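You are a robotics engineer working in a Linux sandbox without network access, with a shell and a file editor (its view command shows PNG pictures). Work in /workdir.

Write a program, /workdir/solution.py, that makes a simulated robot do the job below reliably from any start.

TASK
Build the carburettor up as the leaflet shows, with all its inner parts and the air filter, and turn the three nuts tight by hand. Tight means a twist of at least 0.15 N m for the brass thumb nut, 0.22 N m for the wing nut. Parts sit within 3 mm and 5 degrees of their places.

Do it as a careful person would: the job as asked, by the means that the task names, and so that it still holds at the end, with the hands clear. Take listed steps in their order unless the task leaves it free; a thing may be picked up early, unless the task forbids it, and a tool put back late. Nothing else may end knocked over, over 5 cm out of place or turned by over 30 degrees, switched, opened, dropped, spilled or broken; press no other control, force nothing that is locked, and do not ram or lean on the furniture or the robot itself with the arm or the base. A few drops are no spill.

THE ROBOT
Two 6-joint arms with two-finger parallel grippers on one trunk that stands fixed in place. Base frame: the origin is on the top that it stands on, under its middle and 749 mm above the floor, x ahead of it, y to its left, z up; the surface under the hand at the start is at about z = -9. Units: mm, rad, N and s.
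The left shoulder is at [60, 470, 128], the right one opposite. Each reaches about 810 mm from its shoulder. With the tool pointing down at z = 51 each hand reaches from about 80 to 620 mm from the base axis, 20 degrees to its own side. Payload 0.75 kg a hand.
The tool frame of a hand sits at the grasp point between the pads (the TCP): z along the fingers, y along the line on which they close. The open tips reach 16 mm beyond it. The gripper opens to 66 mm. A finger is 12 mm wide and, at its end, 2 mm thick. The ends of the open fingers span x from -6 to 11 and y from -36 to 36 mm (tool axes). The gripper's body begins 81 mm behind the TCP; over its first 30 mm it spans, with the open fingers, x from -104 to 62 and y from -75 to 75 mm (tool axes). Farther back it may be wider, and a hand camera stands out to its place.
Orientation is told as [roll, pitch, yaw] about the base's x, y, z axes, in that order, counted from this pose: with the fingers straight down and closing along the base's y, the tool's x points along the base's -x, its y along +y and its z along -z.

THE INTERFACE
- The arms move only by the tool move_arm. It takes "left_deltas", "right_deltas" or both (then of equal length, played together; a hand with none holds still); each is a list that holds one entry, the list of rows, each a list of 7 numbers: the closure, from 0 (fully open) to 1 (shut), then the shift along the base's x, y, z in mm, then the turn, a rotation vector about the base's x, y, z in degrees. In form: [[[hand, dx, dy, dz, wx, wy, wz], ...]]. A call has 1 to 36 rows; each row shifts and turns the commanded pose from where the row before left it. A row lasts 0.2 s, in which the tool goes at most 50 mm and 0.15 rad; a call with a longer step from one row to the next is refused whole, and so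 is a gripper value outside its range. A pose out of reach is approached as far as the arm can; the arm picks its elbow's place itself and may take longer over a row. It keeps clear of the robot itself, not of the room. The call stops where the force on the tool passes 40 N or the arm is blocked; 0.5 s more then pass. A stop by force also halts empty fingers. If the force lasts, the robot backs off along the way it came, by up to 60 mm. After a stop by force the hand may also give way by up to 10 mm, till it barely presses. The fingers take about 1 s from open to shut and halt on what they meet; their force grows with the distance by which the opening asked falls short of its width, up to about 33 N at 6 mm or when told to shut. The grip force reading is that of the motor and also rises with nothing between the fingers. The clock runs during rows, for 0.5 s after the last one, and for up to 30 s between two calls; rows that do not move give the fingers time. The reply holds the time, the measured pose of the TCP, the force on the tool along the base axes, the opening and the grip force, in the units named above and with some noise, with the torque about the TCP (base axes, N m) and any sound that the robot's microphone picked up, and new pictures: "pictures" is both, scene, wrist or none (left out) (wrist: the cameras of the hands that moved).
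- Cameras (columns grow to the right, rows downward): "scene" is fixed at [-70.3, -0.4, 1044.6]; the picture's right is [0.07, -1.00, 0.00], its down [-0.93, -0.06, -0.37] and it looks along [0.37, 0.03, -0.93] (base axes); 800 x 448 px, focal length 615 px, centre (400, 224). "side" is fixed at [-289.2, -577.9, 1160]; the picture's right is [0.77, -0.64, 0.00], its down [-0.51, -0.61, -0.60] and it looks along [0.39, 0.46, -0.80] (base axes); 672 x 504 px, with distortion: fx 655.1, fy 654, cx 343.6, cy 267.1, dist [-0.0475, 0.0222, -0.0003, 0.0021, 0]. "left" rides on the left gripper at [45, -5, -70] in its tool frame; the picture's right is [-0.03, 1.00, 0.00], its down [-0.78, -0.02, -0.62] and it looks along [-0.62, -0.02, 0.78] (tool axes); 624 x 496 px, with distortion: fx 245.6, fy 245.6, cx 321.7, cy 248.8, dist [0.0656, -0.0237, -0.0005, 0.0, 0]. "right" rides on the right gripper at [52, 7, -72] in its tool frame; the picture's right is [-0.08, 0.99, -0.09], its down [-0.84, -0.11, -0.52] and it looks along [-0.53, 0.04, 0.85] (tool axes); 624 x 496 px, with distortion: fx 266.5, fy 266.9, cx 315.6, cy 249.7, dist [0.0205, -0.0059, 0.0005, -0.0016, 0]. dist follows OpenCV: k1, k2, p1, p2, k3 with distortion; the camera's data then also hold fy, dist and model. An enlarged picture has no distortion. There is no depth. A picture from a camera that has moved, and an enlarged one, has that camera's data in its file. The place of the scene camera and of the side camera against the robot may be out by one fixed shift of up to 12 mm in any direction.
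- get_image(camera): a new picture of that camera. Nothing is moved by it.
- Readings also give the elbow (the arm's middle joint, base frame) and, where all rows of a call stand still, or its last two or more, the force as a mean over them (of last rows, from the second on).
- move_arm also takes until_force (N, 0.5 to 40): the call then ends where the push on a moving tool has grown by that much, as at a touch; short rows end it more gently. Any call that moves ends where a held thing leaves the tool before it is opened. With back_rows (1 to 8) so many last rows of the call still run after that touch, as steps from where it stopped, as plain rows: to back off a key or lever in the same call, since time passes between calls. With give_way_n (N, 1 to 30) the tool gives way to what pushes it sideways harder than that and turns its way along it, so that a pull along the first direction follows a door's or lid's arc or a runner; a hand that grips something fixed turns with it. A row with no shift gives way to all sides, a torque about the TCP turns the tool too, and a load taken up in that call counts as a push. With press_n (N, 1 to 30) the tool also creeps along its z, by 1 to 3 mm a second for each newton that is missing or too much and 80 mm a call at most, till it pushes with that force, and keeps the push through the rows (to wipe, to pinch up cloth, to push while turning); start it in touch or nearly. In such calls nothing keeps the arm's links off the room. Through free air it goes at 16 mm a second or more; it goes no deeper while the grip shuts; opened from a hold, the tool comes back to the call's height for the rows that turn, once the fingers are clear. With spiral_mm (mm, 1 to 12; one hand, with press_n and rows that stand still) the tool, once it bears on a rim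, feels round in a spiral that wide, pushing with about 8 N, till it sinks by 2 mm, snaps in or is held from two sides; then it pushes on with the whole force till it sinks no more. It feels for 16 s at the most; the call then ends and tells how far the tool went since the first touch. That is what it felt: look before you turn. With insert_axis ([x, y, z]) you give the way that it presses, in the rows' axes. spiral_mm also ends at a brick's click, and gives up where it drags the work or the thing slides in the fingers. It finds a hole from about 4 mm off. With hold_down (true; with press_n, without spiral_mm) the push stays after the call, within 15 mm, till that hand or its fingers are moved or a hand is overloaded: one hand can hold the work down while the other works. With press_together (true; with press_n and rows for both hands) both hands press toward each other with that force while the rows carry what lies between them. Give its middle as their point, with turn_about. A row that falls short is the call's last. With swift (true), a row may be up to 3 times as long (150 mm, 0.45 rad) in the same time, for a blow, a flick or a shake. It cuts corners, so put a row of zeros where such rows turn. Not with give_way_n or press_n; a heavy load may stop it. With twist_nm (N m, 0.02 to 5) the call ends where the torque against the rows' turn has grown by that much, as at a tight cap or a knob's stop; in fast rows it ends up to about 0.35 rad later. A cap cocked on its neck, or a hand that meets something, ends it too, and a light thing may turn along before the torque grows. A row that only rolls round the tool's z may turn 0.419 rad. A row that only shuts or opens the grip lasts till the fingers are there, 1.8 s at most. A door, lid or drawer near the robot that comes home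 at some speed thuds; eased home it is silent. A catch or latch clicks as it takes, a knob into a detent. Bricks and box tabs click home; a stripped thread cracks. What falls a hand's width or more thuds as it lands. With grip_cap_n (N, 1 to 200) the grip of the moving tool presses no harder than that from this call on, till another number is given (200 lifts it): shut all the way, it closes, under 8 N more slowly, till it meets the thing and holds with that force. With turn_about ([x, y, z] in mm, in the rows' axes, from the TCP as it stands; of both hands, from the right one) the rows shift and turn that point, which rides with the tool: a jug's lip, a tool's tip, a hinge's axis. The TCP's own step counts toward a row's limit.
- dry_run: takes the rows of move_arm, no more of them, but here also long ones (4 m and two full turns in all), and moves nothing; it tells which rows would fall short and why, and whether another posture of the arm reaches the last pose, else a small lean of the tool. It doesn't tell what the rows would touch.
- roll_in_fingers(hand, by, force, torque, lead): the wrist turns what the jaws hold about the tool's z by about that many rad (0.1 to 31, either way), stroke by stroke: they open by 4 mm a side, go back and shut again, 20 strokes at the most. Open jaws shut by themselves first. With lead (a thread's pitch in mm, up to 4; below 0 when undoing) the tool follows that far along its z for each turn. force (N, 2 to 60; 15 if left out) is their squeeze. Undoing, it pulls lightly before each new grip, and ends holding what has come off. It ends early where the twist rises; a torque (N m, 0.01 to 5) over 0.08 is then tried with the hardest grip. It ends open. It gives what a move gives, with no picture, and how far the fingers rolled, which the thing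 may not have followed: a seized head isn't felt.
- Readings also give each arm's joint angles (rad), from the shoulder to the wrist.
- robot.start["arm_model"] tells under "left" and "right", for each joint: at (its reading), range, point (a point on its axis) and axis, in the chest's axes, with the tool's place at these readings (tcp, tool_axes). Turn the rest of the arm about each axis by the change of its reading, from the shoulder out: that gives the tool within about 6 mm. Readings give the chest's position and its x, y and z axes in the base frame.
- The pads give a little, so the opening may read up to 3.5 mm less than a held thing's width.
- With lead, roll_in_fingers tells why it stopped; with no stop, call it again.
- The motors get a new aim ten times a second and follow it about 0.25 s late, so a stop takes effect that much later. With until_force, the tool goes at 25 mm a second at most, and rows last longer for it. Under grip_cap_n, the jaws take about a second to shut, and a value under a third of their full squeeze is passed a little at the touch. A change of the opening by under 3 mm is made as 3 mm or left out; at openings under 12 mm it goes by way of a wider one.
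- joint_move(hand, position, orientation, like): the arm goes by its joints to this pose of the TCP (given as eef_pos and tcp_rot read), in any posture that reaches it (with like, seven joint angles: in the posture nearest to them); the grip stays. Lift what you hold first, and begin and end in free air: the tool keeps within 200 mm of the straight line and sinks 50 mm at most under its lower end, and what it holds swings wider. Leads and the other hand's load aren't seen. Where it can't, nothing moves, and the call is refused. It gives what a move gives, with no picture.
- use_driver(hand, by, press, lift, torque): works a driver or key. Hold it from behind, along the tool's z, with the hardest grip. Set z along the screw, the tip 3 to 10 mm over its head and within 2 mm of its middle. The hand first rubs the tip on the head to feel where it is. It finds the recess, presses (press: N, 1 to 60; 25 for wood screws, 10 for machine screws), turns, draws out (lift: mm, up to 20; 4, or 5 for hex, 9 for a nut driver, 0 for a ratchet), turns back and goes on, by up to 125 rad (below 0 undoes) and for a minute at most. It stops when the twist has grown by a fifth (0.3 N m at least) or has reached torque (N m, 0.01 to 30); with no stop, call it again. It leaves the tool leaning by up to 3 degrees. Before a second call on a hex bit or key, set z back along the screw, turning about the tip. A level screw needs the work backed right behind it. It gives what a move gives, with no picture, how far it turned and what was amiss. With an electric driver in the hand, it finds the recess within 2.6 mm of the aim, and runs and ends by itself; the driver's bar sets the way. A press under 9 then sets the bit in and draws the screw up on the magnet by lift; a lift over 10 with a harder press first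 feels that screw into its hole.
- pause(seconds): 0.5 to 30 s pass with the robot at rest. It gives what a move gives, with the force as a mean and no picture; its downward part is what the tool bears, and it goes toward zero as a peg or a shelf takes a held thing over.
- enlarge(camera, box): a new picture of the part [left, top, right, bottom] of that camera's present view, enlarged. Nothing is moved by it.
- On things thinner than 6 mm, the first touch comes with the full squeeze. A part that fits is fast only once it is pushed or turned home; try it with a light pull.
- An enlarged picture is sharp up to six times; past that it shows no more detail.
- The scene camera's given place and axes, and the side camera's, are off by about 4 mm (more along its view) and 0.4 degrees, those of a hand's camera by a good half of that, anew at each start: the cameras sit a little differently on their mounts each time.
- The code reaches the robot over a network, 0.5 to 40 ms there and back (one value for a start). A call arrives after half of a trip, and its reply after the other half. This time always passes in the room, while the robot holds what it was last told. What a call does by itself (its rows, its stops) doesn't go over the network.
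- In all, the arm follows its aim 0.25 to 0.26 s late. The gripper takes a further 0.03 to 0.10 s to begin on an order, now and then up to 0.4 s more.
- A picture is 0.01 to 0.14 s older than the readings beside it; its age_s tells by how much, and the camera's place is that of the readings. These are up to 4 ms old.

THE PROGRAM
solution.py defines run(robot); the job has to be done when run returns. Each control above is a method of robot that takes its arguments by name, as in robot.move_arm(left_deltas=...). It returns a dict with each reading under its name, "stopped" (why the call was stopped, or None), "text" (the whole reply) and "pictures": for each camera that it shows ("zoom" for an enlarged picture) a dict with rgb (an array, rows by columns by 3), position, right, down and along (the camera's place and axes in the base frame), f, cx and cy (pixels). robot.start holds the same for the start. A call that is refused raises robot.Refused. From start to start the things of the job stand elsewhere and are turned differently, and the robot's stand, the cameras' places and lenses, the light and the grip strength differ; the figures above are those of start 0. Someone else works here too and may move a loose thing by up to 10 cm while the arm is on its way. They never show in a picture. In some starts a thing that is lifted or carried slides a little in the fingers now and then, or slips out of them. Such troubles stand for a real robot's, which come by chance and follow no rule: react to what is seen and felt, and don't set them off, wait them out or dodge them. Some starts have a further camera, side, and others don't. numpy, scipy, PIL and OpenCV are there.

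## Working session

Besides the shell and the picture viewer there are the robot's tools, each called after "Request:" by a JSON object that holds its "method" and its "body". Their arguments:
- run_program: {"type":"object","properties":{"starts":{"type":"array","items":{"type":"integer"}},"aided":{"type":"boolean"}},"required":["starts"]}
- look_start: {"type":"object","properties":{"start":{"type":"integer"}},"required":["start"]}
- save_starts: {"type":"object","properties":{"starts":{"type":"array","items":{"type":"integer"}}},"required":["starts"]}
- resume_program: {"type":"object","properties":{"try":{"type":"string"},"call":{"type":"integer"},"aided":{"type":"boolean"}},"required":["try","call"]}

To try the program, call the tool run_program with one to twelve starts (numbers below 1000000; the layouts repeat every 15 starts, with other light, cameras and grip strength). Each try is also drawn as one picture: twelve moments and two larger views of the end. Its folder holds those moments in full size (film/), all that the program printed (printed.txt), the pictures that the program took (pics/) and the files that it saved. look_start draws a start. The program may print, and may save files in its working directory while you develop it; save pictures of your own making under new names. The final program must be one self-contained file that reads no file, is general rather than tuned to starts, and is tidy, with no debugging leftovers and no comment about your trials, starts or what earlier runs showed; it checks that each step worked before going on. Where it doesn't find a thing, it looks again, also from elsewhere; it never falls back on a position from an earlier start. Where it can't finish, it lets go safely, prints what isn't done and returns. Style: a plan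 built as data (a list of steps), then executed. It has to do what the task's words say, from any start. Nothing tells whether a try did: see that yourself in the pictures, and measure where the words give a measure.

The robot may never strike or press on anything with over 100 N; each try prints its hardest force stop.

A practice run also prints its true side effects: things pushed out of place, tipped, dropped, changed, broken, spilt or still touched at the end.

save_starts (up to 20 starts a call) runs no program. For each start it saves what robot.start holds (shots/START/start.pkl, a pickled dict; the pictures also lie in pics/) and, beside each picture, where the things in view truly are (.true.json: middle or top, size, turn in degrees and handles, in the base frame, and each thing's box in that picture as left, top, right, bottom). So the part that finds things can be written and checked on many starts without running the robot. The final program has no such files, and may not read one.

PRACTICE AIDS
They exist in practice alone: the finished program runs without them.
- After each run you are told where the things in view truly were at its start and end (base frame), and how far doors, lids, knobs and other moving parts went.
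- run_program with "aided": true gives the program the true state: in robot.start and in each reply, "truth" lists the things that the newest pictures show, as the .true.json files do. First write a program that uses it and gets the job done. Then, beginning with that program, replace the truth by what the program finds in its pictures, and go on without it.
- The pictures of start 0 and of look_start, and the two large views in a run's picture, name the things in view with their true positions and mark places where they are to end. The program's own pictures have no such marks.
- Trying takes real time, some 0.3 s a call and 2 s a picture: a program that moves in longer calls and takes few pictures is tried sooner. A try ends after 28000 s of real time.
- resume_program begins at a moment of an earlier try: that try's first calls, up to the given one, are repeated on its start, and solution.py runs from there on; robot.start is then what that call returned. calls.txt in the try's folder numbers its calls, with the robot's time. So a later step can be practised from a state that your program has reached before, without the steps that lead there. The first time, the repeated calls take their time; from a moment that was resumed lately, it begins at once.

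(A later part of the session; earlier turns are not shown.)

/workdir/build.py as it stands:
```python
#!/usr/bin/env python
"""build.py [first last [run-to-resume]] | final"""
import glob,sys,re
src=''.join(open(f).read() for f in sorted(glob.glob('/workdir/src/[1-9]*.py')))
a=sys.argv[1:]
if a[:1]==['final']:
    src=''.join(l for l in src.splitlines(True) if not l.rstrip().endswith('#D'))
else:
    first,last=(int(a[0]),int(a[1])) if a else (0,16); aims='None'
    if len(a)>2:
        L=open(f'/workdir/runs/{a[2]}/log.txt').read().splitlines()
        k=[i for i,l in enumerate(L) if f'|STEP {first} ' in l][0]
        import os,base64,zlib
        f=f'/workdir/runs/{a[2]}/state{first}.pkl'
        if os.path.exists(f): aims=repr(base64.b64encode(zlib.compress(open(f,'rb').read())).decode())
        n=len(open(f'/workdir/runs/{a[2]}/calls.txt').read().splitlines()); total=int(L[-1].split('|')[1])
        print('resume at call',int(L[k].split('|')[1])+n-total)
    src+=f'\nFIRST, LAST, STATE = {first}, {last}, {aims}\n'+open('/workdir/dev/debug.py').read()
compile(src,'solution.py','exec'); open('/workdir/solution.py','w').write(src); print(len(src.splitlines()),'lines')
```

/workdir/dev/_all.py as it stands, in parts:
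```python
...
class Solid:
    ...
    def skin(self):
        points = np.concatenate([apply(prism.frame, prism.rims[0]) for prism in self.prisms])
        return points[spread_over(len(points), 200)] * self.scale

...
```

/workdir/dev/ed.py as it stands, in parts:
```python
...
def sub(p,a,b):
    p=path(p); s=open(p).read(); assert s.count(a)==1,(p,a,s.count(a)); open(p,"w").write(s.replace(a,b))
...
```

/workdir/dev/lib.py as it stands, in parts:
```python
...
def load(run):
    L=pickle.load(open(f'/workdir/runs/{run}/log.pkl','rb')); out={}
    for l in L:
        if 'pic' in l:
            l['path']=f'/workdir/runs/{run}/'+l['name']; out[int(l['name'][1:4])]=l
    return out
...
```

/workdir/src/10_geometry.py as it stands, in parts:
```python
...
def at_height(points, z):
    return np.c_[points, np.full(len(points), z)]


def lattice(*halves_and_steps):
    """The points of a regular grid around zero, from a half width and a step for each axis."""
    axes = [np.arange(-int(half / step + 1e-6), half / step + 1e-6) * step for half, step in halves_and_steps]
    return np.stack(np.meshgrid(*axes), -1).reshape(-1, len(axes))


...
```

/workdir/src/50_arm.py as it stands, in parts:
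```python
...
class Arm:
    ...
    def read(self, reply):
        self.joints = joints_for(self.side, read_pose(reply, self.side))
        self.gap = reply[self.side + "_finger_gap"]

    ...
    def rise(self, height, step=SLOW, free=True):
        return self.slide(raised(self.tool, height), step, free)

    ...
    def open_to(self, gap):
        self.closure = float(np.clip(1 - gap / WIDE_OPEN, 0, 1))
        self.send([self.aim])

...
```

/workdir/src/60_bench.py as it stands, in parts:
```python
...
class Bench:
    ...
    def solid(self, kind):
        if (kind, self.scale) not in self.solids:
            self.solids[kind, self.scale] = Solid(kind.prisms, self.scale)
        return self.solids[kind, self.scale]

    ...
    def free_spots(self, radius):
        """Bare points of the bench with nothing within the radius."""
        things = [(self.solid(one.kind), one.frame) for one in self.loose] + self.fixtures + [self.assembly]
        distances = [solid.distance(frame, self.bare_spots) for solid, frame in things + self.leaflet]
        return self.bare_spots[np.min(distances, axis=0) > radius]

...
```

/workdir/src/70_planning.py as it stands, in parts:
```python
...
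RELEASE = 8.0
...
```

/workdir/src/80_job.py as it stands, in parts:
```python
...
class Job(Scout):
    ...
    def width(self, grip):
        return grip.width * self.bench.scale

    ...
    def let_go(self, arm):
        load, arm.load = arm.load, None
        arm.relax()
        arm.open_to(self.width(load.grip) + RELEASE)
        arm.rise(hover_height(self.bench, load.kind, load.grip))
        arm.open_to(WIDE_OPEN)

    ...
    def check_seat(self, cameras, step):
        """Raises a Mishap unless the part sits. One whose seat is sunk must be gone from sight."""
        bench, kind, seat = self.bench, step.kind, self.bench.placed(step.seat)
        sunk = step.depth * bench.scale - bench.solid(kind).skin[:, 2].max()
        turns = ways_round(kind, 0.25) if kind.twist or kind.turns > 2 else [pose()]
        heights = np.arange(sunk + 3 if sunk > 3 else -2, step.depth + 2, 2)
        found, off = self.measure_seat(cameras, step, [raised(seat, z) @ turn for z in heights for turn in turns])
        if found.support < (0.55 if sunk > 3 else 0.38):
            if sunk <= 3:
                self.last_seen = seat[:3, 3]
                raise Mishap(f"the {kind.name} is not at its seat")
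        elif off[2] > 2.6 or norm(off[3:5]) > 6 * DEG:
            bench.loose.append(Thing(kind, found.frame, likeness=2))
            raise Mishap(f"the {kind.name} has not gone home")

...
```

```bash
cd /workdir && cat src/40_calibration.py dev/debug.py lg sh.py; ls runs; ls dev
```

```text
# ---------------------------------------------------------------------------------------------
# Calibration: where the body, the cameras and the hands truly are
# ---------------------------------------------------------------------------------------------

UNKNOWNS = {
    "body": [30, 30, 20, 0, 0, 0.1],
    "scale": [0.03, 0, 0, 0, 0, 0],
    **{name: [8, 8, 8, 0.006, 0.006, 0.006] for name in ("scene", "side")},
    **{side: [3, 2.5, 3.5, 0.004, 0.004, 0.004] for side in SHOULDERS},
    **{side + " joints": [0.015, 0.015, 0.015, 0.04, 0.04, 0.04] for side in SHOULDERS},
}
PLAY = 0.001
USUAL_SCALE = 0.96


@dataclass
class Sighting:
    """The body (at scale 1) or a camera's own fingers, in that camera's frame."""
    camera: str
    seen: np.ndarray
    noise: np.ndarray
    joints: np.ndarray
    moment: int
    fingers: bool
    slopes: np.ndarray = None


class Calibration:
    """Least squares over all sightings for the UNKNOWNS, with a Gaussian process for the play."""

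    def __init__(self, start):
        self.mounts = {name: camera_pose(data) for name, data in start["pictures"].items()}
        for side in SHOULDERS:
            self.mounts[side] = inverse(read_pose(start, side)) @ self.mounts[side]
        self.prior = np.concatenate(list(UNKNOWNS.values())) ** 2
        self.begin(pose())

    def begin(self, body):
        self.first_body, self.sightings = body, []
        self.state, self.spread, self.pulls = np.zeros(len(self.prior)), np.diag(self.prior), np.zeros((0, 6))

    def value(self, name, state=None):
        first = 6 * list(UNKNOWNS).index(name)
        return (self.state if state is None else state)[..., first:first + 6]

    @property
    def body(self):
        return nudged(self.first_body, self.value("body"))

    @property
    def scale(self):
        return USUAL_SCALE + self.value("scale")[0]

    def mount(self, camera):
        """A fixed camera in the base frame, a hand's camera in the tool's frame."""
        return nudged(self.mounts[camera], self.value(camera))

    def likeness(self, side, joints, moment):
        """How far each sighting shares its play with this posture at this moment."""
        return np.array([(one.camera == side) * (0.25 * (one.moment == moment) + 0.75 * np.exp(
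            -norm(one.joints - joints) / 1.5 - abs(one.moment - moment) / 40)) for one in self.sightings])

    def offsets(self, side, joints, moment):
        """True minus read joint angles."""
        play = self.likeness(side, joints, moment) @ self.pulls
        return self.value(side + " joints") + PLAY * play

    def error(self, sighting):
        camera = self.mount(sighting.camera)
        if sighting.fingers:
            return difference(camera @ sighting.seen, pose())
        if sighting.camera in SHOULDERS:
            joints = sighting.joints + self.value(sighting.camera + " joints")
            camera = tool_at(sighting.camera, joints) @ camera
        return difference(camera @ scaled(sighting.seen, self.scale), self.body)

    def play_slopes(self, sighting):
        if sighting.camera not in SHOULDERS:
            return np.zeros((6, 6))
        return self.value(sighting.camera + " joints", sighting.slopes) * PLAY

    def add(self, camera, picture, found, joints=np.zeros(6), moment=0, fingers=False):
        """Takes in a fit, unless it contradicts what is known."""
        seen = scaled(inverse(picture.frame) @ found.frame, 1 if fingers else 1 / self.scale)
        floor = [0.1] * 3 + ([0.02] * 3 if fingers else [0.002, 0.002, 0.001])
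        new = Sighting(camera, seen, found.spread + np.diag(floor) ** 2, joints, moment, fingers)
        state, error, errors = self.state, self.error(new), []
        for step in np.eye(len(state)):
            self.state = state + 1e-5 * step
            errors.append(self.error(new))
        self.state, new.slopes = state, (errors - error).T / 1e-5
        play = self.play_slopes(new)
        expected = new.slopes @ self.spread @ new.slopes.T + play @ play.T + new.noise
        self.surprise = error @ np.linalg.solve(expected, error)  #D
        if error @ np.linalg.solve(expected, error) > 45:
            return False
        self.sightings = self.sightings[:30] + self.sightings[30:][-30:] + [new]
        self.solve()
        return True

    def solve(self):
        slopes = np.vstack([one.slopes for one in self.sightings])
        play = np.vstack([self.play_slopes(one) for one in self.sightings])
        alike = [self.likeness(one.camera, one.joints, one.moment) for one in self.sightings]
        gain = (slopes * self.prior).T
        weights = np.linalg.inv(slopes @ gain + play @ play.T * np.kron(alike, np.ones((6, 6)))
                                + block_diag(*[one.noise for one in self.sightings]))
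        for _ in range(3):
            errors = np.concatenate([self.error(one) for one in self.sightings])
            pulls = weights @ (slopes @ self.state - errors)
            self.state = gain @ pulls
        self.evidence = np.linalg.slogdet(weights)[1] - pulls @ (slopes @ self.state - errors)  #D
        self.spread = np.diag(self.prior) - gain @ weights @ gain.T
        self.pulls = (play * pulls[:, None]).reshape(-1, 6, 6).sum(1)




import time as _time
np.set_printoptions(precision=2, suppress=True, linewidth=220)
_S = dict(n=0, t=0.0, calls=0, log=None)
def dbg(*a, level=1):
    text = " ".join(f"{x:.2f}" if isinstance(x, (float, np.floating)) else str(x) for x in a)
    text = text.replace("np.float64", "").replace("array", "")
    lead = len(text) - len(text.lstrip())
    text = text[:lead] + " ".join(text.split())
    if _S["log"] is None: _S["log"] = open("log.txt", "w")
    _S["log"].write(f"{level}|{_S['calls']}|{text}\n"); _S["log"].flush()
def dbg_reply(arm, r):
    _S["t"] = r["time_s"]
    known = ("time_s", "left_", "right_", "chest", "left joints", "right joints")
    extra = [l for l in r["text"].splitlines() if l.strip() and not l.startswith(known)]
    dbg("    reply", arm.side[0], "F", r[arm.side + "_force"], "T", r[arm.side + "_ft_torque"], "gap", arm.gap, r[arm.side + "_grasp_force"], level=3)
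    if r["stopped"] or extra: dbg("    TEXT", r["stopped"], extra, level=1 if r["stopped"] or len(extra) > 1 else 3)
def dbg_data(*a):
    import pickle
    with open("data.pkl", "ab") as f: pickle.dump((_S["calls"],) + a, f)
def dbg_pic(p, items, txt="", level=1):
    m = p.rgb[:, :, ::-1].copy()
    m[::2, ::2][p.masked[::2, ::2] > 0] = (90, 0, 90)
    for i, (s, f) in enumerate(items):
        P, _, w = s.edges(f, p)
        for u, ww in zip(p.project(P), w):
            if abs(u).max() < 5000: cv2.circle(m, tuple((u * 16).round().astype(int).tolist()), 12, [(0, 0, 255), (255, 255, 0), (255, 0, 255)][i % 3], -1, cv2.LINE_AA, 4)
    _S["n"] += 1
    t = f"{_S['n']} " + " ".join(txt.split())
    cv2.putText(m, t, (4, 16), 0, .55, (0, 0, 0), 3); cv2.putText(m, t, (4, 16), 0, .55, (0, 255, 255), 1)
    cv2.imwrite("d%03d.jpg" % _S["n"], m, [cv2.IMWRITE_JPEG_QUALITY, 85])
    dbg("  pic", t, level=level)
import pickle as _pk, io as _io, base64 as _b64, zlib as _zl
def _names(): return {id(v): k for k, v in globals().items() if isinstance(v, (Kind, type)) and getattr(v, "__module__", None) == Kind.__module__}
def dbg_save(job, name):
    names = _names()
    class P(_pk.Pickler):
        def persistent_id(s, o):
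            if o is job.robot: return "robot"
            if o is job.bench.lenses: return "lenses"
            if o is job.bench.solids: return "empty"
            if isinstance(o, Step): return "step%d" % [x is o for x in PLAN].index(True)
            return names.get(id(o))
        def reducer_override(s, o):
            if id(type(o)) in names:
                import copyreg
                return copyreg._reconstructor, (type(o), object, None), {k: v for k, v in o.__dict__.items() if k not in ("rims", "core", "skin")}
            return NotImplemented
    with open(name, "wb") as f: P(f).dump(job.__dict__)
def dbg_resume(job):
    if not STATE:
        job.bench.seated = [(s.kind, s.seat) for s in PLAN[:FIRST]]
        return False
    class U(_pk.Unpickler):
        def persistent_load(s, k): return {"robot": job.robot, "lenses": job.bench.lenses, "empty": {}}[k] if k in ("robot", "lenses", "empty") else PLAN[int(k[4:])] if k.startswith("step") else globals()[k]
    state = U(_io.BytesIO(_zl.decompress(_b64.b64decode(STATE)))).load()
    state["bench"].__dict__ = {**job.bench.__dict__, **state["bench"].__dict__}
    for side, a in state["bench"].arms.items(): a.__dict__ = {**job.bench.arms[side].__dict__, **a.__dict__}; a.read(job.robot.start)
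    job.__dict__.update(state)
    return True
def dbg_step(job, step):
    k = [s is step for s in PLAN].index(True)
    if k == LAST + 1 or FIRST <= k <= LAST:
        dbg(f"STEP {k} {step.kind.name} t={_S['t']:.0f} cpu={_time.process_time():.0f}")
        dbg_save(job, f"state{k}.pkl")
    return not FIRST <= k <= LAST
class _Counted:
    def __init__(s, robot): s.robot, s.start, s.Refused = robot, robot.start, robot.Refused
    def __getattr__(s, name):
        def call(**k):
            _S["calls"] += 1
            return getattr(s.robot, name)(**k)
        return call
_run = run
def run(robot):
    import traceback
    robot = _Counted(robot)
    if "left" not in robot.start.get("pictures", {}) or "scene" not in robot.start["pictures"]:
        robot.start = dict(robot.pause(seconds=0.5), pictures={})
        for c in ("scene", "side", "left", "right"):
            try:
                r = robot.get_image(camera=c); robot.start["pictures"][c] = r["pictures"][c]
            except Exception as e: pass
    try: _run(robot)
    except Exception: dbg("CRASH", traceback.format_exc()[-900:]); print(traceback.format_exc()[-600:])
    dbg(f"END t={_S['t']:.0f} cpu={_time.process_time():.0f}")
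#!/bin/bash
# lg run [level] [from-step] [to-step]
awk -F'|' -v L=${2:-1} -v A=${3:--1} -v B=${4:-99} 'BEGIN{s=-1} $3~/^STEP/{split($3,w," "); s=w[2]} $1<=L && s>=A && s<=B {sub(/^[^|]*\|/,""); print}' /workdir/runs/$1/log.txt | cut -c1-${W:-260}
import sys,cv2,numpy as np
# sh.py run scale cols n1 n2 ...   (n may be run:n)
run,sc,cols=sys.argv[1],float(sys.argv[2]),int(sys.argv[3]); ims=[]
for a in sys.argv[4:]:
    r=run
    if ':' in a: r,a=a.split(':')
    for n in (range(int(a.split('-')[0]),int(a.split('-')[1])+1) if '-' in a else [int(a)]):
        m=cv2.imread(f'/workdir/runs/{r}/d{n:03d}.jpg')
        if m is not None: k=sc*624/m.shape[1]; ims.append(cv2.resize(m,None,fx=k,fy=k,interpolation=cv2.INTER_AREA))
h=max(m.shape[0] for m in ims); w=max(m.shape[1] for m in ims); M=np.zeros((-(-len(ims)//cols)*h,cols*w,3),np.uint8)
for i,m in enumerate(ims): M[i//cols*h:i//cols*h+m.shape[0],i%cols*w:i%cols*w+m.shape[1]]=m
cv2.imwrite('/workdir/v/a.png',M)
002_start1
004_start1
005_start0
005_start23
005_start5
006_start22
006_start23
007_start0
007_start1
007_start11
007_start14
007_start2
007_start22
007_start3
007_start4
007_start5
007_start6
007_start8
007_start9
008_start0
008_start22
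009_start0
010_start0
011_start0
011_start22
012_start0
012_start22
013_start0
014_start0
015_start0
016_start0
017_start0
018_start0
019_start0
020_start0
006_start22.pkl
006_start23.pkl
_all.py
cal22.pkl
data.py
debug.py
e1.py
e2.py
e3.py
e4.py
ed.py
kin0.py
lib.py
meas.py
o1
o2
plot.py
rect.py
sight.pkl
t1.py
t10.py
t11.py
t12.py
t13.py
t14.py
t15.py
t16.py
t17.py
t18.py
t19.py
t2.py
t20.py
t21.py
t22.py
t23.py
t24.py
t25.py
t3.py
t4.py
t5.py
t6.py
t7.py
t8.py
t9.py
```

```bash
cd /workdir && cat dev/ed.py && PYTHONPATH=dev python - <<'E'
from ed import *
sub('80',"""        sunk = step.depth * bench.scale - bench.solid(kind).skin[:, 2].max()
""","""        sunk = -step.seat[2, 3] * bench.scale - bench.solid(kind).skin[:, 2].max()
""")
sub('80',"""        arm.open_to(self.width(load.grip) + RELEASE)
        arm.rise(hover""","""        arm.open_to(self.width(load.grip) + RELEASE)
        arm.rise(hover""")
s=open('dev/debug.py').read()
s=s.replace("""    job.__dict__.update(state)
""","""    job.__dict__.update(state)
    if not len(job.bench.bare_spots):
        job.bench.bare_spots = at_height(lattice((180, 15), (300, 15)) + (280, 0), job.bench.level); job.bench.bare_spots = job.bench.free_spots(25)
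""")
open('dev/debug.py','w').write(s)
E
./build.py
```

```text
import glob
def path(p): return glob.glob(f"/workdir/src/{p}*")[0]
def sub(p,a,b):
    p=path(p); s=open(p).read(); assert s.count(a)==1,(p,a,s.count(a)); open(p,"w").write(s.replace(a,b))
def between(p,a,z,b):
    p=path(p); s=open(p).read(); assert s.count(a)==1,(p,a,s.count(a)); i=s.index(a); j=s.index(z,i+len(a)) if z else len(s); open(p,"w").write(s[:i]+b+s[j:])
2102 lines
```

Request:
{"method": "run_program", "body": {"starts": [0,22,3], "aided": true}}

```text
start 0: the program ran to its end; ended at 2152 s after 1267 calls; force stops 1, the hardest at 46 N; side effects: none; picture: runs/021_start0/film.png
truly, at the start (base frame, mm): brass emulsion tube middle [250.0, 320.0, 13.0], turned -96.0 degrees; brass emulsion tube middle [246.0, 284.0, 13.0], turned -96.0 degrees; pump spring middle [242.0, 246.0, 3.0], turned -96.0 degrees; pump plunger middle [239.0, 209.0, 5.0], turned -96.0 degrees; fuel strainer middle [256.0, 412.0, 9.0], turned -95.0 degrees; grey choke tube middle [326.0, 205.0, 6.0], turned -94.0 degrees; grey choke tube middle [323.0, 267.0, 6.0], turned -100.0 degrees; booster venturi middle [333.0, 342.0, -2.0], turned -91.0 degrees; booster venturi middle [368.0, 430.0, -2.0], turned -94.0 degrees; brass float middle [421.0, 176.0, 6.0], turned -69.0 degrees; green gasket middle [228.0, -121.0, 2.0], turned -96.0 degrees; top cover middle [166.0, -316.0, 28.0], turned -118.0 degrees; filter element middle [445.0, 308.0, 10.0], turned -109.0 degrees; filter lid middle [408.0, -123.0, -1.0], turned -79.0 degrees; brass thumb nut middle [423.0, -258.0, 0.0], turned -90.0 degrees; brass thumb nut middle [378.0, -329.0, 0.0], turned -124.0 degrees
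truly, at the end (base frame, mm): brass emulsion tube middle [279.0, 72.0, 55.0], turned -84.0 degrees; brass emulsion tube middle [277.0, 48.0, 55.0], turned -37.0 degrees; pump spring middle [263.0, 8.0, 44.0], turned -118.0 degrees; pump plunger middle [263.0, 7.0, 65.0], turned -113.0 degrees; fuel strainer middle [274.0, 114.0, 54.0], turned -174.0 degrees; grey choke tube middle [250.0, 40.0, 51.0], turned -112.0 degrees; grey choke tube middle [255.0, 85.0, 51.0], turned -140.0 degrees; booster venturi middle [255.0, 85.0, 69.0], turned 144.0 degrees; booster venturi middle [250.0, 40.0, 69.0], turned -96.0 degrees; brass float middle [305.0, 58.0, 52.0], turned -96.0 degrees; green gasket middle [277.0, 59.0, 63.0], turned -96.0 degrees; top cover middle [259.0, 61.0, 102.0], turned -96.0 degrees; filter element middle [445.0, 308.0, 10.0], turned -109.0 degrees; filter lid middle [408.0, -123.0, -1.0], turned -79.0 degrees; brass thumb nut middle [305.0, 0.0, 85.0], turned -19.0 degrees; brass thumb nut middle [316.0, 113.0, 87.0], turned 162.0 degrees
Trouble: the left arm was stopped: stopped in row 5 (left hand): the arm was blocked (hand on something outside); the commanded pose is now the measured one.
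Trouble: the thumb nut is nowhere to be seen.
Trouble: the thumb nut is nowhere to be seen.
Trouble: the thumb nut is nowhere to be seen.
Trouble: the thumb nut is nowhere to be seen.
Trouble: the thumb nut is nowhere to be seen.
Not done: thumb nut, filter element, filter lid, wing nut.

start 22: the program ran to its end; ended at 658 s after 417 calls; force stops 0; side effects: none; picture: runs/021_start22/film.png
truly, at the start (base frame, mm): brass emulsion tube middle [289.0, 335.0, 15.0], turned -97.0 degrees; brass emulsion tube middle [285.0, 302.0, 15.0], turned -97.0 degrees; pump spring middle [281.0, 267.0, 5.0], turned -97.0 degrees; pump plunger middle [276.0, 231.0, 7.0], turned -97.0 degrees; fuel strainer middle [237.0, 419.0, 11.0], turned -133.0 degrees; grey choke tube middle [324.0, 218.0, 8.0], turned -94.0 degrees; grey choke tube middle [336.0, 281.0, 8.0], turned -105.0 degrees; booster venturi middle [402.0, 302.0, 1.0], turned -102.0 degrees; booster venturi middle [469.0, 328.0, 1.0], turned -132.0 degrees; brass float middle [489.0, 99.0, 8.0], turned -110.0 degrees; green gasket middle [258.0, -102.0, 5.0], turned -97.0 degrees; top cover middle [228.0, -317.0, 29.0], turned -113.0 degrees; filter element middle [515.0, 222.0, 11.0], turned -103.0 degrees; filter lid middle [468.0, -75.0, 2.0], turned -78.0 degrees; brass thumb nut middle [469.0, -206.0, 3.0], turned -61.0 degrees; brass thumb nut middle [360.0, -208.0, 3.0], turned -121.0 degrees
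truly, at the end (base frame, mm): brass emulsion tube middle [313.0, 90.0, 54.0], turned -98.0 degrees; brass emulsion tube middle [310.0, 68.0, 54.0], turned -56.0 degrees; pump spring middle [296.0, 31.0, 44.0], turned -91.0 degrees; pump plunger middle [296.0, 30.0, 61.0], turned -111.0 degrees; fuel strainer middle [308.0, 129.0, 53.0], turned 143.0 degrees; grey choke tube middle [290.0, 103.0, 51.0], turned -114.0 degrees; grey choke tube middle [285.0, 61.0, 51.0], turned -137.0 degrees; booster venturi middle [289.0, 103.0, 67.0], turned 143.0 degrees; booster venturi middle [284.0, 60.0, 67.0], turned 144.0 degrees; brass float middle [337.0, 74.0, 51.0], turned -99.0 degrees; green gasket middle [258.0, -102.0, 5.0], turned -97.0 degrees; top cover middle [228.0, -317.0, 29.0], turned -113.0 degrees; filter element middle [515.0, 222.0, 11.0], turned -103.0 degrees; filter lid middle [468.0, -75.0, 2.0], turned -78.0 degrees; brass thumb nut middle [469.0, -206.0, 3.0], turned -61.0 degrees; brass thumb nut middle [360.0, -208.0, 3.0], turned -121.0 degrees
Trouble: the float has not gone home.
Trouble: no hand can bring the float to its seat.
Trouble: no hand can bring the float to its seat.
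Trouble: no hand can bring the float to its seat.
Trouble: no hand can bring the float to its seat.
Trouble: no hand can bring the float to its seat.
Not done: float, gasket, top cover, thumb nut, thumb nut, filter element, filter lid, wing nut.

start 3: the program ran to its end; ended at 1621 s after 1010 calls; force stops 0; side effects: none; picture: runs/021_start3/film.png
truly, at the start (base frame, mm): brass emulsion tube middle [201.0, 261.0, 20.0], turned -84.0 degrees; brass emulsion tube middle [204.0, 227.0, 20.0], turned -84.0 degrees; pump spring middle [208.0, 191.0, 10.0], turned -101.0 degrees; pump plunger middle [213.0, 155.0, 12.0], turned -84.0 degrees; fuel strainer middle [149.0, 222.0, 16.0], turned -109.0 degrees; grey choke tube middle [183.0, 60.0, 13.0], turned -77.0 degrees; grey choke tube middle [288.0, 159.0, 13.0], turned -99.0 degrees; booster venturi middle [134.0, 282.0, 6.0], turned -62.0 degrees; booster venturi middle [312.0, 319.0, 6.0], turned -57.0 degrees; brass float middle [369.0, 57.0, 13.0], turned -91.0 degrees; green gasket middle [273.0, -172.0, 10.0], turned -84.0 degrees; top cover middle [225.0, -381.0, 35.0], turned -100.0 degrees; filter element middle [446.0, 262.0, 17.0], turned -94.0 degrees; filter lid middle [461.0, -137.0, 7.0], turned -113.0 degrees; brass thumb nut middle [343.0, -318.0, 8.0], turned -87.0 degrees; brass thumb nut middle [475.0, -304.0, 8.0], turned -64.0 degrees
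truly, at the end (base frame, mm): brass emulsion tube middle [281.0, 27.0, 60.0], turned -41.0 degrees; brass emulsion tube middle [284.0, 4.0, 60.0], turned 168.0 degrees; pump spring middle [279.0, -35.0, 50.0], turned -115.0 degrees; pump plunger middle [279.0, -36.0, 68.0], turned -102.0 degrees; fuel strainer middle [268.0, 65.0, 59.0], turned -117.0 degrees; grey choke tube middle [261.0, -9.0, 57.0], turned -87.0 degrees; grey choke tube middle [256.0, 35.0, 57.0], turned -108.0 degrees; booster venturi middle [261.0, -9.0, 73.0], turned 36.0 degrees; booster venturi middle [256.0, 34.0, 73.0], turned -83.0 degrees; brass float middle [308.0, 17.0, 57.0], turned -83.0 degrees; green gasket middle [273.0, -172.0, 10.0], turned -84.0 degrees; top cover middle [225.0, -381.0, 35.0], turned -100.0 degrees; filter element middle [446.0, 262.0, 17.0], turned -94.0 degrees; filter lid middle [461.0, -137.0, 7.0], turned -113.0 degrees; brass thumb nut middle [343.0, -318.0, 8.0], turned -87.0 degrees; brass thumb nut middle [475.0, -304.0, 8.0], turned -64.0 degrees
Trouble: the pump plunger has not gone home.
Trouble: the left arm was stopped: stopped in row 8 (left hand): the held thing left the tool; the commanded pose is now the measured one.
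Trouble: the float is nowhere to be seen.
Trouble: the float is nowhere to be seen.
Trouble: the float is nowhere to be seen.
Trouble: the float is nowhere to be seen.
Trouble: the float is nowhere to be seen.
Not done: float, gasket, top cover, thumb nut, thumb nut, filter element, filter lid, wing nut.
```

```bash
cd /workdir && W=200 ./lg 021_start0 1 12 13 | head -150
```

```text
497|STEP 12 thumb nut t=768 cpu=132
497|  plan thumb nut 0.95 right [ 0.52 0.4 0.2 -0.01 0.97 -0. ] tilt 0.36
499|  pic 291 inspect thumb nut 0.57 [ 0.84 -1.83 -1.93 0.19 -0.74 0.36]
502|  pic 292 inspect thumb nut 0.56 [ 0.06 0.62 -1.46 0.42 -0.43 1.43]
507|  shut 17.50 of 19.32
513|  line up [ -1.67 -0.4 -14.47 0.18 -0.74 0. ] support 0.54
518|  line up [-0.04 -0.53 0.27 1.83 0.55 0. ] support 0.47
525|  line up [-0.22 0.53 0.2 0.84 1.16 0. ] support 0.51
532|  line up [0.09 0.27 1.54 0.34 0.58 0. ] support 0.58
533|  down to 3.04 left [-0.1 0. -3.53 -0.07 -0.1 -0.11]
534|  down to 0.00 left [-0.02 0.09 -6.25 -0.22 0.03 0.03]
536|  height 6.60 enough 8.74 0.52
537|  stroke [55.11 33.12 23.08] 2.69 17.30 0.025
542|  pic 315 seat 0.62 [-0.07 0.07 6.91 -0.05 1.58 0. ]
548|  stroke [55.64 33.1 27.25] 2.69 17.50 0.066
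553|  pic 319 seat 0.58 [-0.02 0.01 6.16 -0.29 1.31 0. ]
558|  stroke [55.96 33.15 25.75] 2.68 18.70 0.008
563|  pic 323 seat 0.53 [ 0.17 -0.54 5.31 0.32 -0.32 0. ]
567|  stroke [55.31 33.25 23.87] 2.68 17.30 0.078
572|  pic 327 seat 0.55 [ 0.08 -0.08 4.44 -0.04 1.09 0. ]
576|  stroke [57.2 33.34 19.84] 2.68 18.20 0.025
581|  pic 331 seat 0.59 [ 0.24 0.08 3.58 -0.31 0.76 0. ]
585|  stroke [56.88 33.13 19.97] 2.69 18.70 0.057
590|  pic 335 seat 0.53 [ 0.19 -0.34 2.87 0.3 0.09 0. ]
594|  stroke [56.37 33.09 20.58] 2.68 17.30 0.080
599|  pic 339 seat 0.64 [ 0.06 0.08 1.94 -0.33 0.76 0. ]
603|  stroke [57.17 33.04 17.14] 2.69 18.20 0.046
608|  pic 343 seat 0.63 [ 0.1 -0.87 0.93 0.05 0.29 0. ]
612|    TEXT stopped in row 23 (right hand): the torque grew by the amount asked; the commanded pose is now the measured one ['stopped in row 23 (right hand): the torque grew by the amount asked; the 
612|  stroke [57.16 33.6 17.59] 1.66 17.30 -0.140
613|    twist 0.177 1.68 [-0. -0.01 -0.03] 17.30
614|    twist 0.177 1.75 [-0.09 -0.1 0.06] 17.50
615|    twist 0.194 1.80 [-0.09 -0.1 0.08] 17.50
616|    twist 0.247 1.86 [-0.09 -0.09 0.18] 17.50
622|  pic 347 seat 0.57 [-0.26 -0.39 0.2 1.67 -1. 0. ]
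622|STEP 13 thumb nut t=986 cpu=159
622|  plan thumb nut inf
622|  plan thumb nut inf
622|  plan thumb nut 2.17 left [-1.36 0.57 -0.11 -0. 1.1 0.05] tilt 0.00
622|  plan thumb nut 1.37 left [-1.5 0.74 -0.42 -0. 1.25 0.7 ] tilt 0.00
622|  plan thumb nut 1.72 left [-1.47 0.38 0.23 0. 0.96 -0.32] tilt 0.00
622|  plan thumb nut 0.34 left [-1.38 0.77 -0.48 0. 1.27 -0.5 ] tilt 0.00
622|  plan thumb nut 2.37 left [-1.33 0.4 0.19 0. 0.98 -0.18] tilt 0.00
622|  plan thumb nut inf
622|  plan thumb nut inf
622|  plan thumb nut inf
622|  plan thumb nut 0.03 left [-1.46 0.22 0.48 -0. 0.87 0.74] tilt 0.00
622|  plan thumb nut 0.41 right [ 0.41 0.21 0.51 -0. 0.85 -0.11] tilt 0.59
624|  pic 349 inspect thumb nut 0.58 [ 1.53 -3.89 -1.49 -0.06 -0.58 -0.28]
627|  pic 350 inspect thumb nut 0.57 [-0.63 0.53 -1.44 0.4 -0.52 1.81]
633|  shut 17.30 of 19.30
634|  plan thumb nut inf
634|  plan thumb nut 2.17 left [-1.36 0.57 -0.11 -0. 1.1 0.05] tilt 0.00
634|  plan thumb nut 1.37 left [-1.5 0.74 -0.42 -0. 1.25 0.7 ] tilt 0.00
634|  plan thumb nut 1.72 left [-1.47 0.38 0.23 0. 0.96 -0.32] tilt 0.00
634|  plan thumb nut 0.34 left [-1.38 0.77 -0.48 0. 1.27 -0.5 ] tilt 0.00
634|  plan thumb nut 2.37 left [-1.33 0.4 0.19 0. 0.98 -0.18] tilt 0.00
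634|  plan thumb nut inf
634|  plan thumb nut inf
634|  plan thumb nut inf
634|  plan thumb nut 0.03 left [-1.46 0.22 0.48 -0. 0.87 0.74] tilt 0.00
634|  put down at [159.86 -59.5 12.52]
635|  travel right [159.86 -59.5 52.52] spare -3.14 rows 22
642|  plan thumb nut 0.32 left [-1.38 0.77 -0.48 0. 1.27 -0.49] tilt 0.00
642|  travel right [ 300. -640. 290.] spare -3.60 rows 30
645|  pic 351 inspect thumb nut 0.56 [-0.15 -1.13 -1.89 -0.74 -0.74 -0.16]
649|  pic 352 inspect thumb nut 0.59 [-0. 0.04 -0.39 -0.17 -0.21 0.26]
656|  shut 17.50 of 19.30
662|  line up [ -0.33 2.57 -15.89 -3.25 1.06 0. ] support 0.53
668|  line up [-1.12 1.28 0.1 1.93 0.73 0. ] support 0.66
674|  line up [-0.51 0.86 -0.33 1.52 0.68 0. ] support 0.67
679|  line up [ 0.16 -0.59 -0.55 0. -1.45 0. ] support 0.59
680|  down to 3.04 left [ 1.1 0.65 -4.34 0.1 0.19 0.23]
681|  surprise left 69.20
682|  height 7.67 enough 8.74 0.67
683|  stroke [-56.39 35.09 24.72] 2.70 17.50 0.028
688|  pic 375 seat 0.59 [-0.52 -0.69 7.25 0.57 -0.2 0. ]
692|  stroke [-57.22 32.79 24.21] 2.71 18.50 0.046
697|  pic 379 seat 0.54 [-0.56 -1.14 5.71 0.97 -0.6 0. ]
701|  stroke [-57.27 32.74 22.94] 2.70 18.70 0.034
705|  surprise left 27.24
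706|  pic 383 seat 0.54 [-0.51 -0.75 5.47 2.8 0.85 0. ]
710|  stroke [-57.38 32.26 23. ] 2.71 17.30 0.038
715|  pic 387 seat 0.48 [-0.75 0.21 3.69 2.36 0.23 0. ]
719|  stroke [-57.19 33.26 22.39] 2.71 18.50 0.044
723|  surprise left 29.79
724|  pic 391 seat 0.51 [-0.65 -0.8 2.92 0.61 -0.25 0. ]
728|  stroke [-57.15 32.37 19.96] 2.71 18.50 0.053
733|  pic 395 seat 0.50 [-1.22 0.75 -1.13 -1.04 -1.1 0. ]
737|  stroke [-57.02 32.64 19.23] 2.71 17.30 0.026
740|    TEXT stopped in row 14 (left hand): the arm was blocked (hand on something outside); the commanded pose is now the measured one ['stops so far: 1', 'stopped in row 14 (left hand): the arm was 
742|  pic 399 seat 0.61 [-0.83 0.51 1.43 -1.03 0.42 0. ]
743|    TEXT stopped in row 3 (left hand): the arm was blocked (hand on something outside); the commanded pose is now the measured one ['stops so far: 2', 'stopped in row 3 (left hand): the arm was bl
744|    TEXT stopped in row 5 (left hand): the arm was blocked (hand on something outside); the commanded pose is now the measured one ['stops so far: 3', 'stopped in row 5 (left hand): the arm was bl
744|MISHAP the left arm was stopped: stopped in row 5 (left hand): the arm was blocked (hand on something outside); the commanded pose is now the measured one
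745|  lost at [311.02 113.34 68.19] 31.20
748|    TEXT stopped in row 6 (left hand): the force on the tool passed its limit at 46 N (the readings are from after the stop); the commanded pose is now the measured one ['stops so far: 4, the hard
750|  pic 401 search [(0.34), (0.32), (0.3), (0.28)]
752|  pic 402 confirm thumb nut 0.00 [358.76 74.86 -8.85]
755|  pic 403 confirm thumb nut 0.00 [ 337.95 -109.1 -9.96]
758|  pic 404 confirm thumb nut 0.00 [370.08 61.98 -9.13]
760|  pic 405 search [(0.33), (0.31)]
762|  pic 406 confirm thumb nut 0.00 [374.58 94.97 -10.19]
764|  pic 407 confirm thumb nut 0.00 [387.56 85.3 -10.01]
785|  pic 408 search [(0.77), (0.73), (0.71), (0.71), (0.31), (0.28)]
785|  pic 409 search [(0.77), (0.73), (0.71), (0.71), (0.31), (0.28)]
787|  pic 410 confirm thumb nut 0.00 [370.83 162.71 -9.12]
789|  pic 411 confirm thumb nut 0.00 [357.35 39.14 -9.1 ]
792|  pic 412 confirm thumb nut 0.00 [343.14 -4.67 -9.07]
794|  pic 413 search [(0.34)]
797|  pic 414 confirm thumb nut 0.00 [381.08 48.05 -10.16]
799|  pic 415 search []
801|  pic 416 search [(0.29), (0.28)]
804|  pic 417 confirm thumb nut 0.00 [367.63 44.86 -9.8 ]
806|  pic 418 confirm thumb nut 0.00 [354.69 35.39 -8.59]
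809|  pic 419 search []
811|  pic 420 search []
813|  pic 421 search []
815|  pic 422 search []
817|  pic 423 search [(0.26), (0.26)]
820|  pic 424 confirm thumb nut 0.25 [229.97 -99.69 -10.55]
822|  pic 425 confirm thumb nut 0.25 [196.06 -73.18 -10.08]
824|  pic 426 search [(0.35), (0.33), (0.3), (0.26), (0.25)]
826|  pic 427 confirm thumb nut 0.24 [229.83 -99.01 -10.02]
828|  pic 428 confirm thumb nut 0.24 [196.01 -73.54 -9.99]
830|  pic 429 confirm thumb nut 0.24 [ 224.21 -154.55 -9.5 ]
832|  pic 430 search [(0.35), (0.29)]
834|  pic 431 confirm thumb nut 0.25 [255.27 332.88 -10.43]
836|  pic 432 confirm thumb nut 0.39 [246.48 202.26 -10.01]
838|  pic 433 search []
840|  pic 434 search [(0.26)]
842|  pic 435 confirm thumb nut 0.23 [ 225.85 -135.71 -7.55]
844|  pic 436 search []
846|  pic 437 search []
848|  pic 438 search []
850|  pic 439 search []
852|  pic 440 search []
854|  pic 441 search [(0.29)]
856|  pic 442 confirm thumb nut 0.21 [ 225.68 -137.14 -7.7 ]
858|  pic 443 search []
860|  pic 444 search []
862|  pic 445 search []
862|MISHAP the thumb nut is nowhere to be seen
885|  pic 446 search [(0.76), (0.72), (0.71), (0.7), (0.3), (0.3)]
885|  pic 447 search [(0.76), (0.72), (0.71), (0.7), (0.3), (0.3)]
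887|  pic 448 confirm thumb nut 0.00 [370.8 162.7 -9.09]
889|  pic 449 confirm thumb nut 0.00 [357.38 39.15 -9.13]
892|  pic 450 confirm thumb nut 0.00 [343.15 -4.67 -9.07]
894|  pic 451 search []
896|  pic 452 search []
```

```bash
cd /workdir && W=330 ./lg 021_start0 3 13 13 | awk -F'|' '$1>=728 && $1<=748' | grep -v follow | cut -c1-300; sed -n '735,750p' runs/021_start0/calls.txt | cut -c1-200; python sh.py 021_start0 0.6 4 393-400
```

```text
728|    reply l F [-3.7, 4.1, 0.2] T [-0.26, -0.16, 0.06] gap 18.50 32.90
728|  stroke [-57.15 32.37 19.96] 2.71 18.50 0.053
729|    reply l F [-3.6, 3.2, -8.7] T [-0.01, -0.31, -0.01] gap 18.50 33.00
730|    reply l F [-2.2, 2.3, -1.2] T [-0.18, -0.15, 0.01] gap 30.50 0.00
731|    reply l F [-5.3, 5.4, -2.1] T [-0.12, -0.16, -0.02] gap 30.50 0.00
732|  pic 393 left body 0.75 [ 0.36 0.1 0.5 -0.43 0.53 0.14]
733|  pic 394 right body 0.68 [-0.02 -0.21 0.53 0.15 -0.08 -0.02]
733|  pic 395 seat 0.50 [-1.22 0.75 -1.13 -1.04 -1.1 0. ]
733|  pic 396 seat 0.50 [-1.22 0.75 -1.13 -1.04 -1.1 0. ]
734|    reply l F [-4.2, 4.5, -1.4] T [-0.01, 0.03, 0.07] gap 30.50 0.00
735|    reply l F [0.7, -1.4, 2.8] T [0.16, 0.19, 0.01] gap 30.50 0.10
735|  settled 1 [-0.14 -0.31 -1.33]
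736|    reply l F [1.6, -1.5, 4.4] T [0.17, 0.22, -0.01] gap 17.30 32.60
737|    reply l F [-4.3, 6.0, 1.8] T [-0.2, -0.09, 0.03] gap 17.30 32.80
737|  stroke [-57.02 32.64 19.23] 2.71 17.30 0.026
738|    reply l F [-2.4, 2.3, -6.7] T [0.09, -0.41, -0.04] gap 17.50 33.00
739|    reply l F [-1.1, 2.0, -1.4] T [-0.12, -0.14, 0.02] gap 30.50 0.10
740|    reply l F [2.9, -0.2, 4.9] T [0.13, 0.73, -0.42] gap 30.70 1.40
740|    TEXT stopped in row 14 (left hand): the arm was blocked (hand on something outside); the commanded pose is now the measured one ['stops so far: 1', 'stopped in row 14 (left hand): the arm was blocked (hand on something outside); the commanded pose is now the measured one']
741|  pic 397 left body 0.62 [-1.06 -1.19 -0.19 0.11 -0.08 -0.09]
742|  pic 398 right body 0.65 [ 1.56 1.57 -1.46 -0.04 -0.28 -0. ]
742|  pic 399 seat 0.61 [-0.83 0.51 1.43 -1.03 0.42 0. ]
742|  pic 400 seat 0.61 [-0.83 0.51 1.43 -1.03 0.42 0. ]
743|    reply l F [5.2, -0.6, 5.6] T [0.44, 1.39, -1.49] gap 31.20 2.20
743|    TEXT stopped in row 3 (left hand): the arm was blocked (hand on something outside); the commanded pose is now the measured one ['stops so far: 2', 'stopped in row 3 (left hand): the arm was blocked (hand on something outside); the commanded pose is now the measured one']
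744|    reply l F [4.1, -2.1, -0.8] T [0.35, 0.96, -0.46] gap 31.40 3.10
744|    TEXT stopped in row 5 (left hand): the arm was blocked (hand on something outside); the commanded pose is now the measured one ['stops so far: 3', 'stopped in row 5 (left hand): the arm was blocked (hand on something outside); the commanded pose is now the measured one']
744|MISHAP the left arm was stopped: stopped in row 5 (left hand): the arm was blocked (hand on something outside); the commanded pose is now the measured one
745|  lost at [311.02 113.34 68.19] 31.20
746|    reply l F [2.1, -0.7, 1.6] T [0.32, 0.25, -0.46] gap 31.20 2.30
746|    TEXT None ['stops so far: 3']
747|    reply l F [3.5, -4.0, -4.7] T [0.52, 0.19, -0.47] gap 29.00 5.50
747|    TEXT None ['stops so far: 3']
748|    reply l F [-2.2, 3.8, 6.3] T [0.27, 0.16, -0.14] gap 38.90 0.10
748|    TEXT stopped in row 6 (left hand): the force on the tool passed its limit at 46 N (the readings are from after the stop); the commanded pose is now the measured one ['stops so far: 4, the hardest at 46 N', 'stopped in row 6 (left hand): the force on the tool passed its limit at 46 N (the rea
748|  travel left [282.16 154.35 171.27] spare 10.02 rows 14
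735 1236.6 s move_arm
736 1237.9 s move_arm
737 1243.8 s move_arm
738 1244.5 s move_arm
739 1246.2 s move_arm
740 1249.3 s move_arm
741 1249.4 s enlarge
742 1250.3 s enlarge
743 1252.4 s move_arm
744 1253.8 s move_arm
745 1255.8 s pause
746 1256.5 s move_arm
747 1257.4 s move_arm
748 1259.0 s move_arm
749 1262.6 s move_arm
750 1262.6 s enlarge
```

View /workdir/v/a.png

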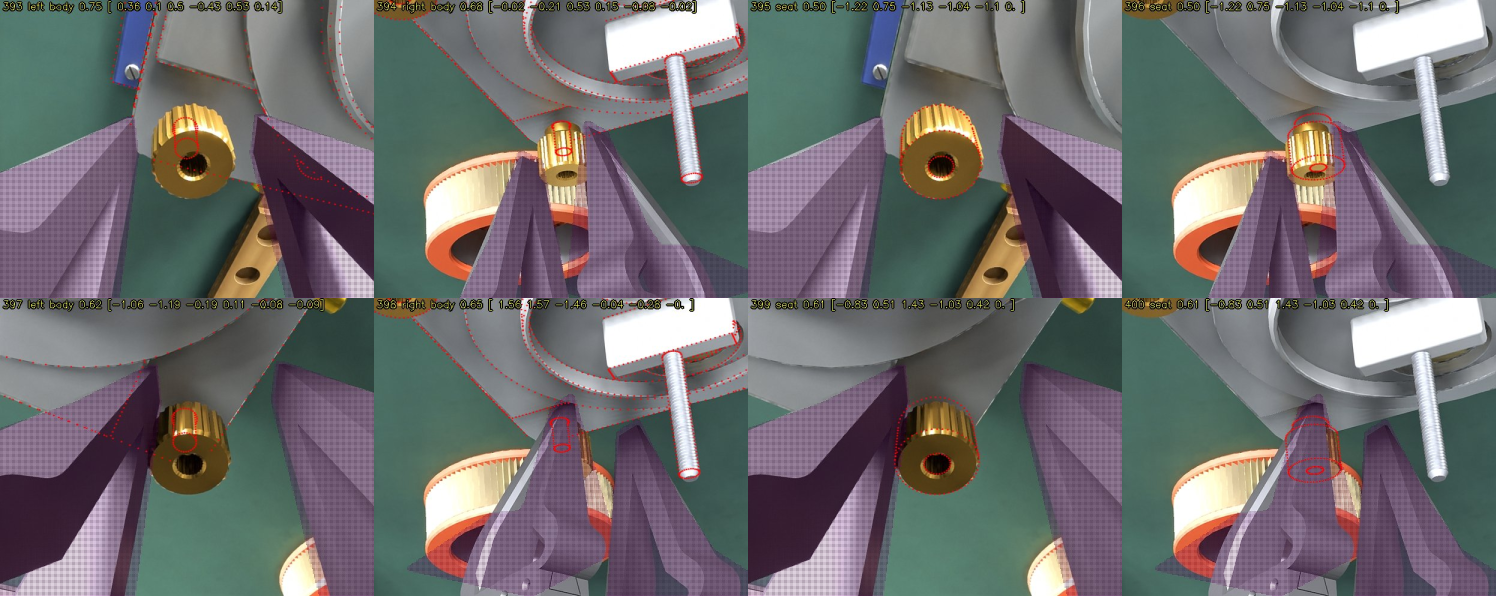

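```bash
cd /workdir && W=200 ./lg 021_start22 1 9 9 | head -30; W=200 ./lg 021_start3 1 7 9 | head -75
```

```text
374|STEP 9 float t=564 cpu=99
374|  plan float 10.53 left [-0.54 0.8 -0.5 -0.49 1.22 -1.58] tilt 26.50
376|  pic 209 inspect float 0.67 [0.1 0.52 0.74 1.18 1.89 0.47]
381|  pic 210 inspect float 0.58 [-0.23 0.71 0.08 0. 0.81 -0.19]
385|  shut 24.50 of 24.88
390|  line up [ -0.01 -2.54 -10.71 0.48 0.4 -0.26] support 0.57
396|  line up [ 1.07 -0.69 1.04 -0.46 -1.69 0.08] support 0.53
399|  line up [ 0.26 -0.44 0.21 -0.57 -1.92 0.01] support 0.52
400|  down to 16.28 left [ 0.66 0.17 -1.25 0.04 -0.24 0.06]
401|  down to 16.00 left [ 0.51 -0.42 0.39 -0.17 -0.15 0.04]
403|  height 15.19 enough 19.00 0.52
409|  pic 229 seat 0.52 [-0.78 -2.43 3.03 -3.15 0.65 -1.72]
409|MISHAP the float has not gone home
410|  plan float inf
410|  plan float 11.04 left [-1.47 0.65 -0.28 0.04 1.37 0.21] tilt 10.00
410|  plan float 8.53 left [-1.36 0.69 -0.34 0.06 1.39 0.32] tilt 10.00
410|  plan float inf
410|  plan float 11.75 left [-1.42 0.17 0.56 -0.19 0.51 -2.72] tilt 20.00
410|  plan float 9.47 left [-1.34 0.53 -0.05 -0.17 0.76 0.47] tilt 20.00
410|  plan float 8.53 left [-1.36 0.49 0.01 0.06 1.24 0.31] tilt 10.00
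410|  plan float 12.01 left [-1.48 0.69 -0.34 -0.1 0.87 0.27] tilt 20.00
410|  plan float 10.06 left [-1.43 0.1 0.62 -0.07 0.69 0.32] tilt 10.00
410|  plan float 8.54 left [-1.33 0.32 0.28 0.07 1.13 0.33] tilt 10.00
410|  plan float 9.93 right [ 0.85 0.8 -0.49 0.35 0.88 -0.77] tilt 28.00
410|  plan float inf
410|MISHAP no hand can bring the float to its seat
411|  plan float inf
411|  plan float 11.04 left [-1.47 0.65 -0.28 0.04 1.37 0.21] tilt 10.00
411|  plan float 8.53 left [-1.36 0.69 -0.34 0.06 1.39 0.32] tilt 10.00
411|  plan float inf
394|STEP 7 pump plunger t=636 cpu=96
394|  plan pump plunger 2.02 left [-1.1 0.08 0.6 -0.04 0.7 0.14] tilt 10.69
396|  pic 213 inspect pump plunger 0.88 [ 3.18 -0.2 -0.73 0.48 -0.26 0.61]
399|  pic 214 inspect pump plunger 0.91 [ 0.13 0.31 -0.77 0.19 -0.15 0.25]
404|  shut 9.90 of 11.39
409|  line up [ -0.89 0.39 -12.29 -0.63 1.15 0. ] support 0.77
415|  line up [ 1.05 0.37 0.48 0.37 -1.37 0. ] support 0.76
421|  line up [ 0.85 -1.73 0.17 0.89 0.18 0. ] support 0.52
428|  line up [ 0.07 0.86 4.36 -0.37 -0.64 0. ] support 0.59
435|  line up [ 0.21 0.78 2.98 -0.53 -0.33 0. ] support 0.71
440|  line up [-0.53 -0.02 0.82 -0.43 1.07 0. ] support 0.75
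441|  down to 1.49 left [-0.21 0.63 -6.21 0.21 0.08 0.01]
443|  height 7.94 enough 3.00 0.75
444|    TEXT stopped in row 12 (left hand): it sank and bears again, or is held from two sides; the commanded pose is now the measured one ['the left tool went since the first touch: [0.8, -2.2, -5.6]
444|  pressed 13 {'spiral_mm': 1.5} [284.67 -39.66 94.59]
447|  height after press 2.67 0.55
453|  pic 249 seat 0.57 [ 0.25 -1.05 2.83 5.93 2.41 0. ]
453|MISHAP the pump plunger has not gone home
454|  plan pump plunger 2.02 right [ 1.06 0.45 -0.17 0.09 1.22 -0.91] tilt 6.43
457|  pic 251 inspect pump plunger 0.55 [-0.22 0.48 -0.53 0.44 0. -2.58]
461|  pic 252 inspect pump plunger 0.56 [-0.01 0.67 -0.71 0.45 -0.06 -5. ]
469|  shut 9.90 of 11.39
475|  line up [ -2.53 -2.1 -16. -6.68 0.85 0. ] support 0.79
483|  line up [ 0.25 -0.1 0.61 0.2 -0. 0. ] support 0.70
484|  down to 2.00 left [-0.13 0.38 -3.19 -0.27 0.02 0.2 ]
486|  height 5.39 enough 5.00 0.87
487|  pressed 13 {'spiral_mm': 1.5} [283.33 -32.68 85.04]
490|  height after press 0.88 0.78
496|  pic 271 seat 0.82 [ 0.24 0.16 0.95 1.22 -0.58 0. ]
496|STEP 8 fuel strainer t=816 cpu=115
496|  plan fuel strainer 0.60 left [-1.22 -0.07 0.75 0.02 0.91 0.07] tilt 1.28
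499|  pic 273 inspect fuel strainer 0.80 [ 0.96 -1.34 0.71 -1.17 0.1 -2.22]
503|  pic 274 inspect fuel strainer 0.81 [-0.46 0.25 -0.66 0.82 0.32 1.37]
508|  shut 14.10 of 14.91
514|  line up [ -0.34 4.01 -11.84 2.02 0.82 0. ] support 0.59
521|  line up [-0.2 -1.58 2.27 -1.87 -0.06 0. ] support 0.65
528|  line up [-0.52 0.27 -0.18 0.76 -0.08 0. ] support 0.65
533|  line up [-0.1 0.27 0.21 0.5 -0.24 0. ] support 0.62
534|  down to 16.73 left [ 0.2 0.16 -0.89 -0.05 0.3 0.76]
535|  down to 0.00 left [-0.59 -0.35 -1.57 0.01 -0.29 0.13]
537|  height 2.78 enough 3.00 0.74
543|  pic 297 seat 0.79 [ 0.36 0.25 0.17 -0.19 0.11 0. ]
543|STEP 9 float t=894 cpu=123
543|  plan float 9.60 left [-0.83 0.55 -0.11 -0.26 0.96 0.92] tilt 16.20
545|  pic 299 inspect float 0.63 [-2.11 3.12 1.73 3.47 -1.16 1.8 ]
549|  pic 300 inspect float 0.58 [-0.77 -0.04 -0.31 -0.05 0.21 0.01]
556|  shut 25.10 of 25.39
561|  line up [ -2.86 3.97 -11.45 7. 4.39 -0.46] support 0.41
568|  line up [ 0.46 -3.62 2.64 0.43 -1.1 0.46] support 0.40
572|  line up [-1.08 -0.66 -1.75 -7.39 2.67 -1.64] support 0.40
573|    TEXT stopped in row 8 (left hand): the held thing left the tool; the commanded pose is now the measured one ['stopped in row 8 (left hand): the held thing left the tool; the commanded pose is 
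573|MISHAP the left arm was stopped: stopped in row 8 (left hand): the held thing left the tool; the commanded pose is now the measured one
574|  lost at [312.81 19.45 71.95] 0.00
580|  pic 313 search []
582|  pic 314 search []
604|  pic 315 search [(0.36), (0.35), (0.33), (0.3), (0.3), (0.27)]
604|  pic 316 search [(0.36), (0.35), (0.33), (0.3), (0.3), (0.27)]
606|  pic 317 confirm float 0.09 [431.59 248.57 0.27]
608|  pic 318 confirm float 0.00 [487.79 219.15 2.63]
610|  pic 319 confirm float 0.12 [204.2 673.6 2.99]
612|  pic 320 search []
615|  pic 321 search [(0.35), (0.29)]
617|  pic 322 confirm float 0.08 [435.78 244.48 1.74]
619|  pic 323 confirm float 0.10 [467.41 243.76 5.66]
621|  pic 324 search [(0.3), (0.27)]
623|  pic 325 confirm float 0.08 [430.07 251.91 1.44]
625|  pic 326 confirm float 0.16 [420.97 295.49 -0.02]
627|  pic 327 search []
629|  pic 328 search []
631|  pic 329 search []
633|  pic 330 search []
635|  pic 331 search []
637|  pic 332 search []
639|  pic 333 search [(0.32)]
641|  pic 334 confirm float 0.15 [422.02 287.33 2.63]
```

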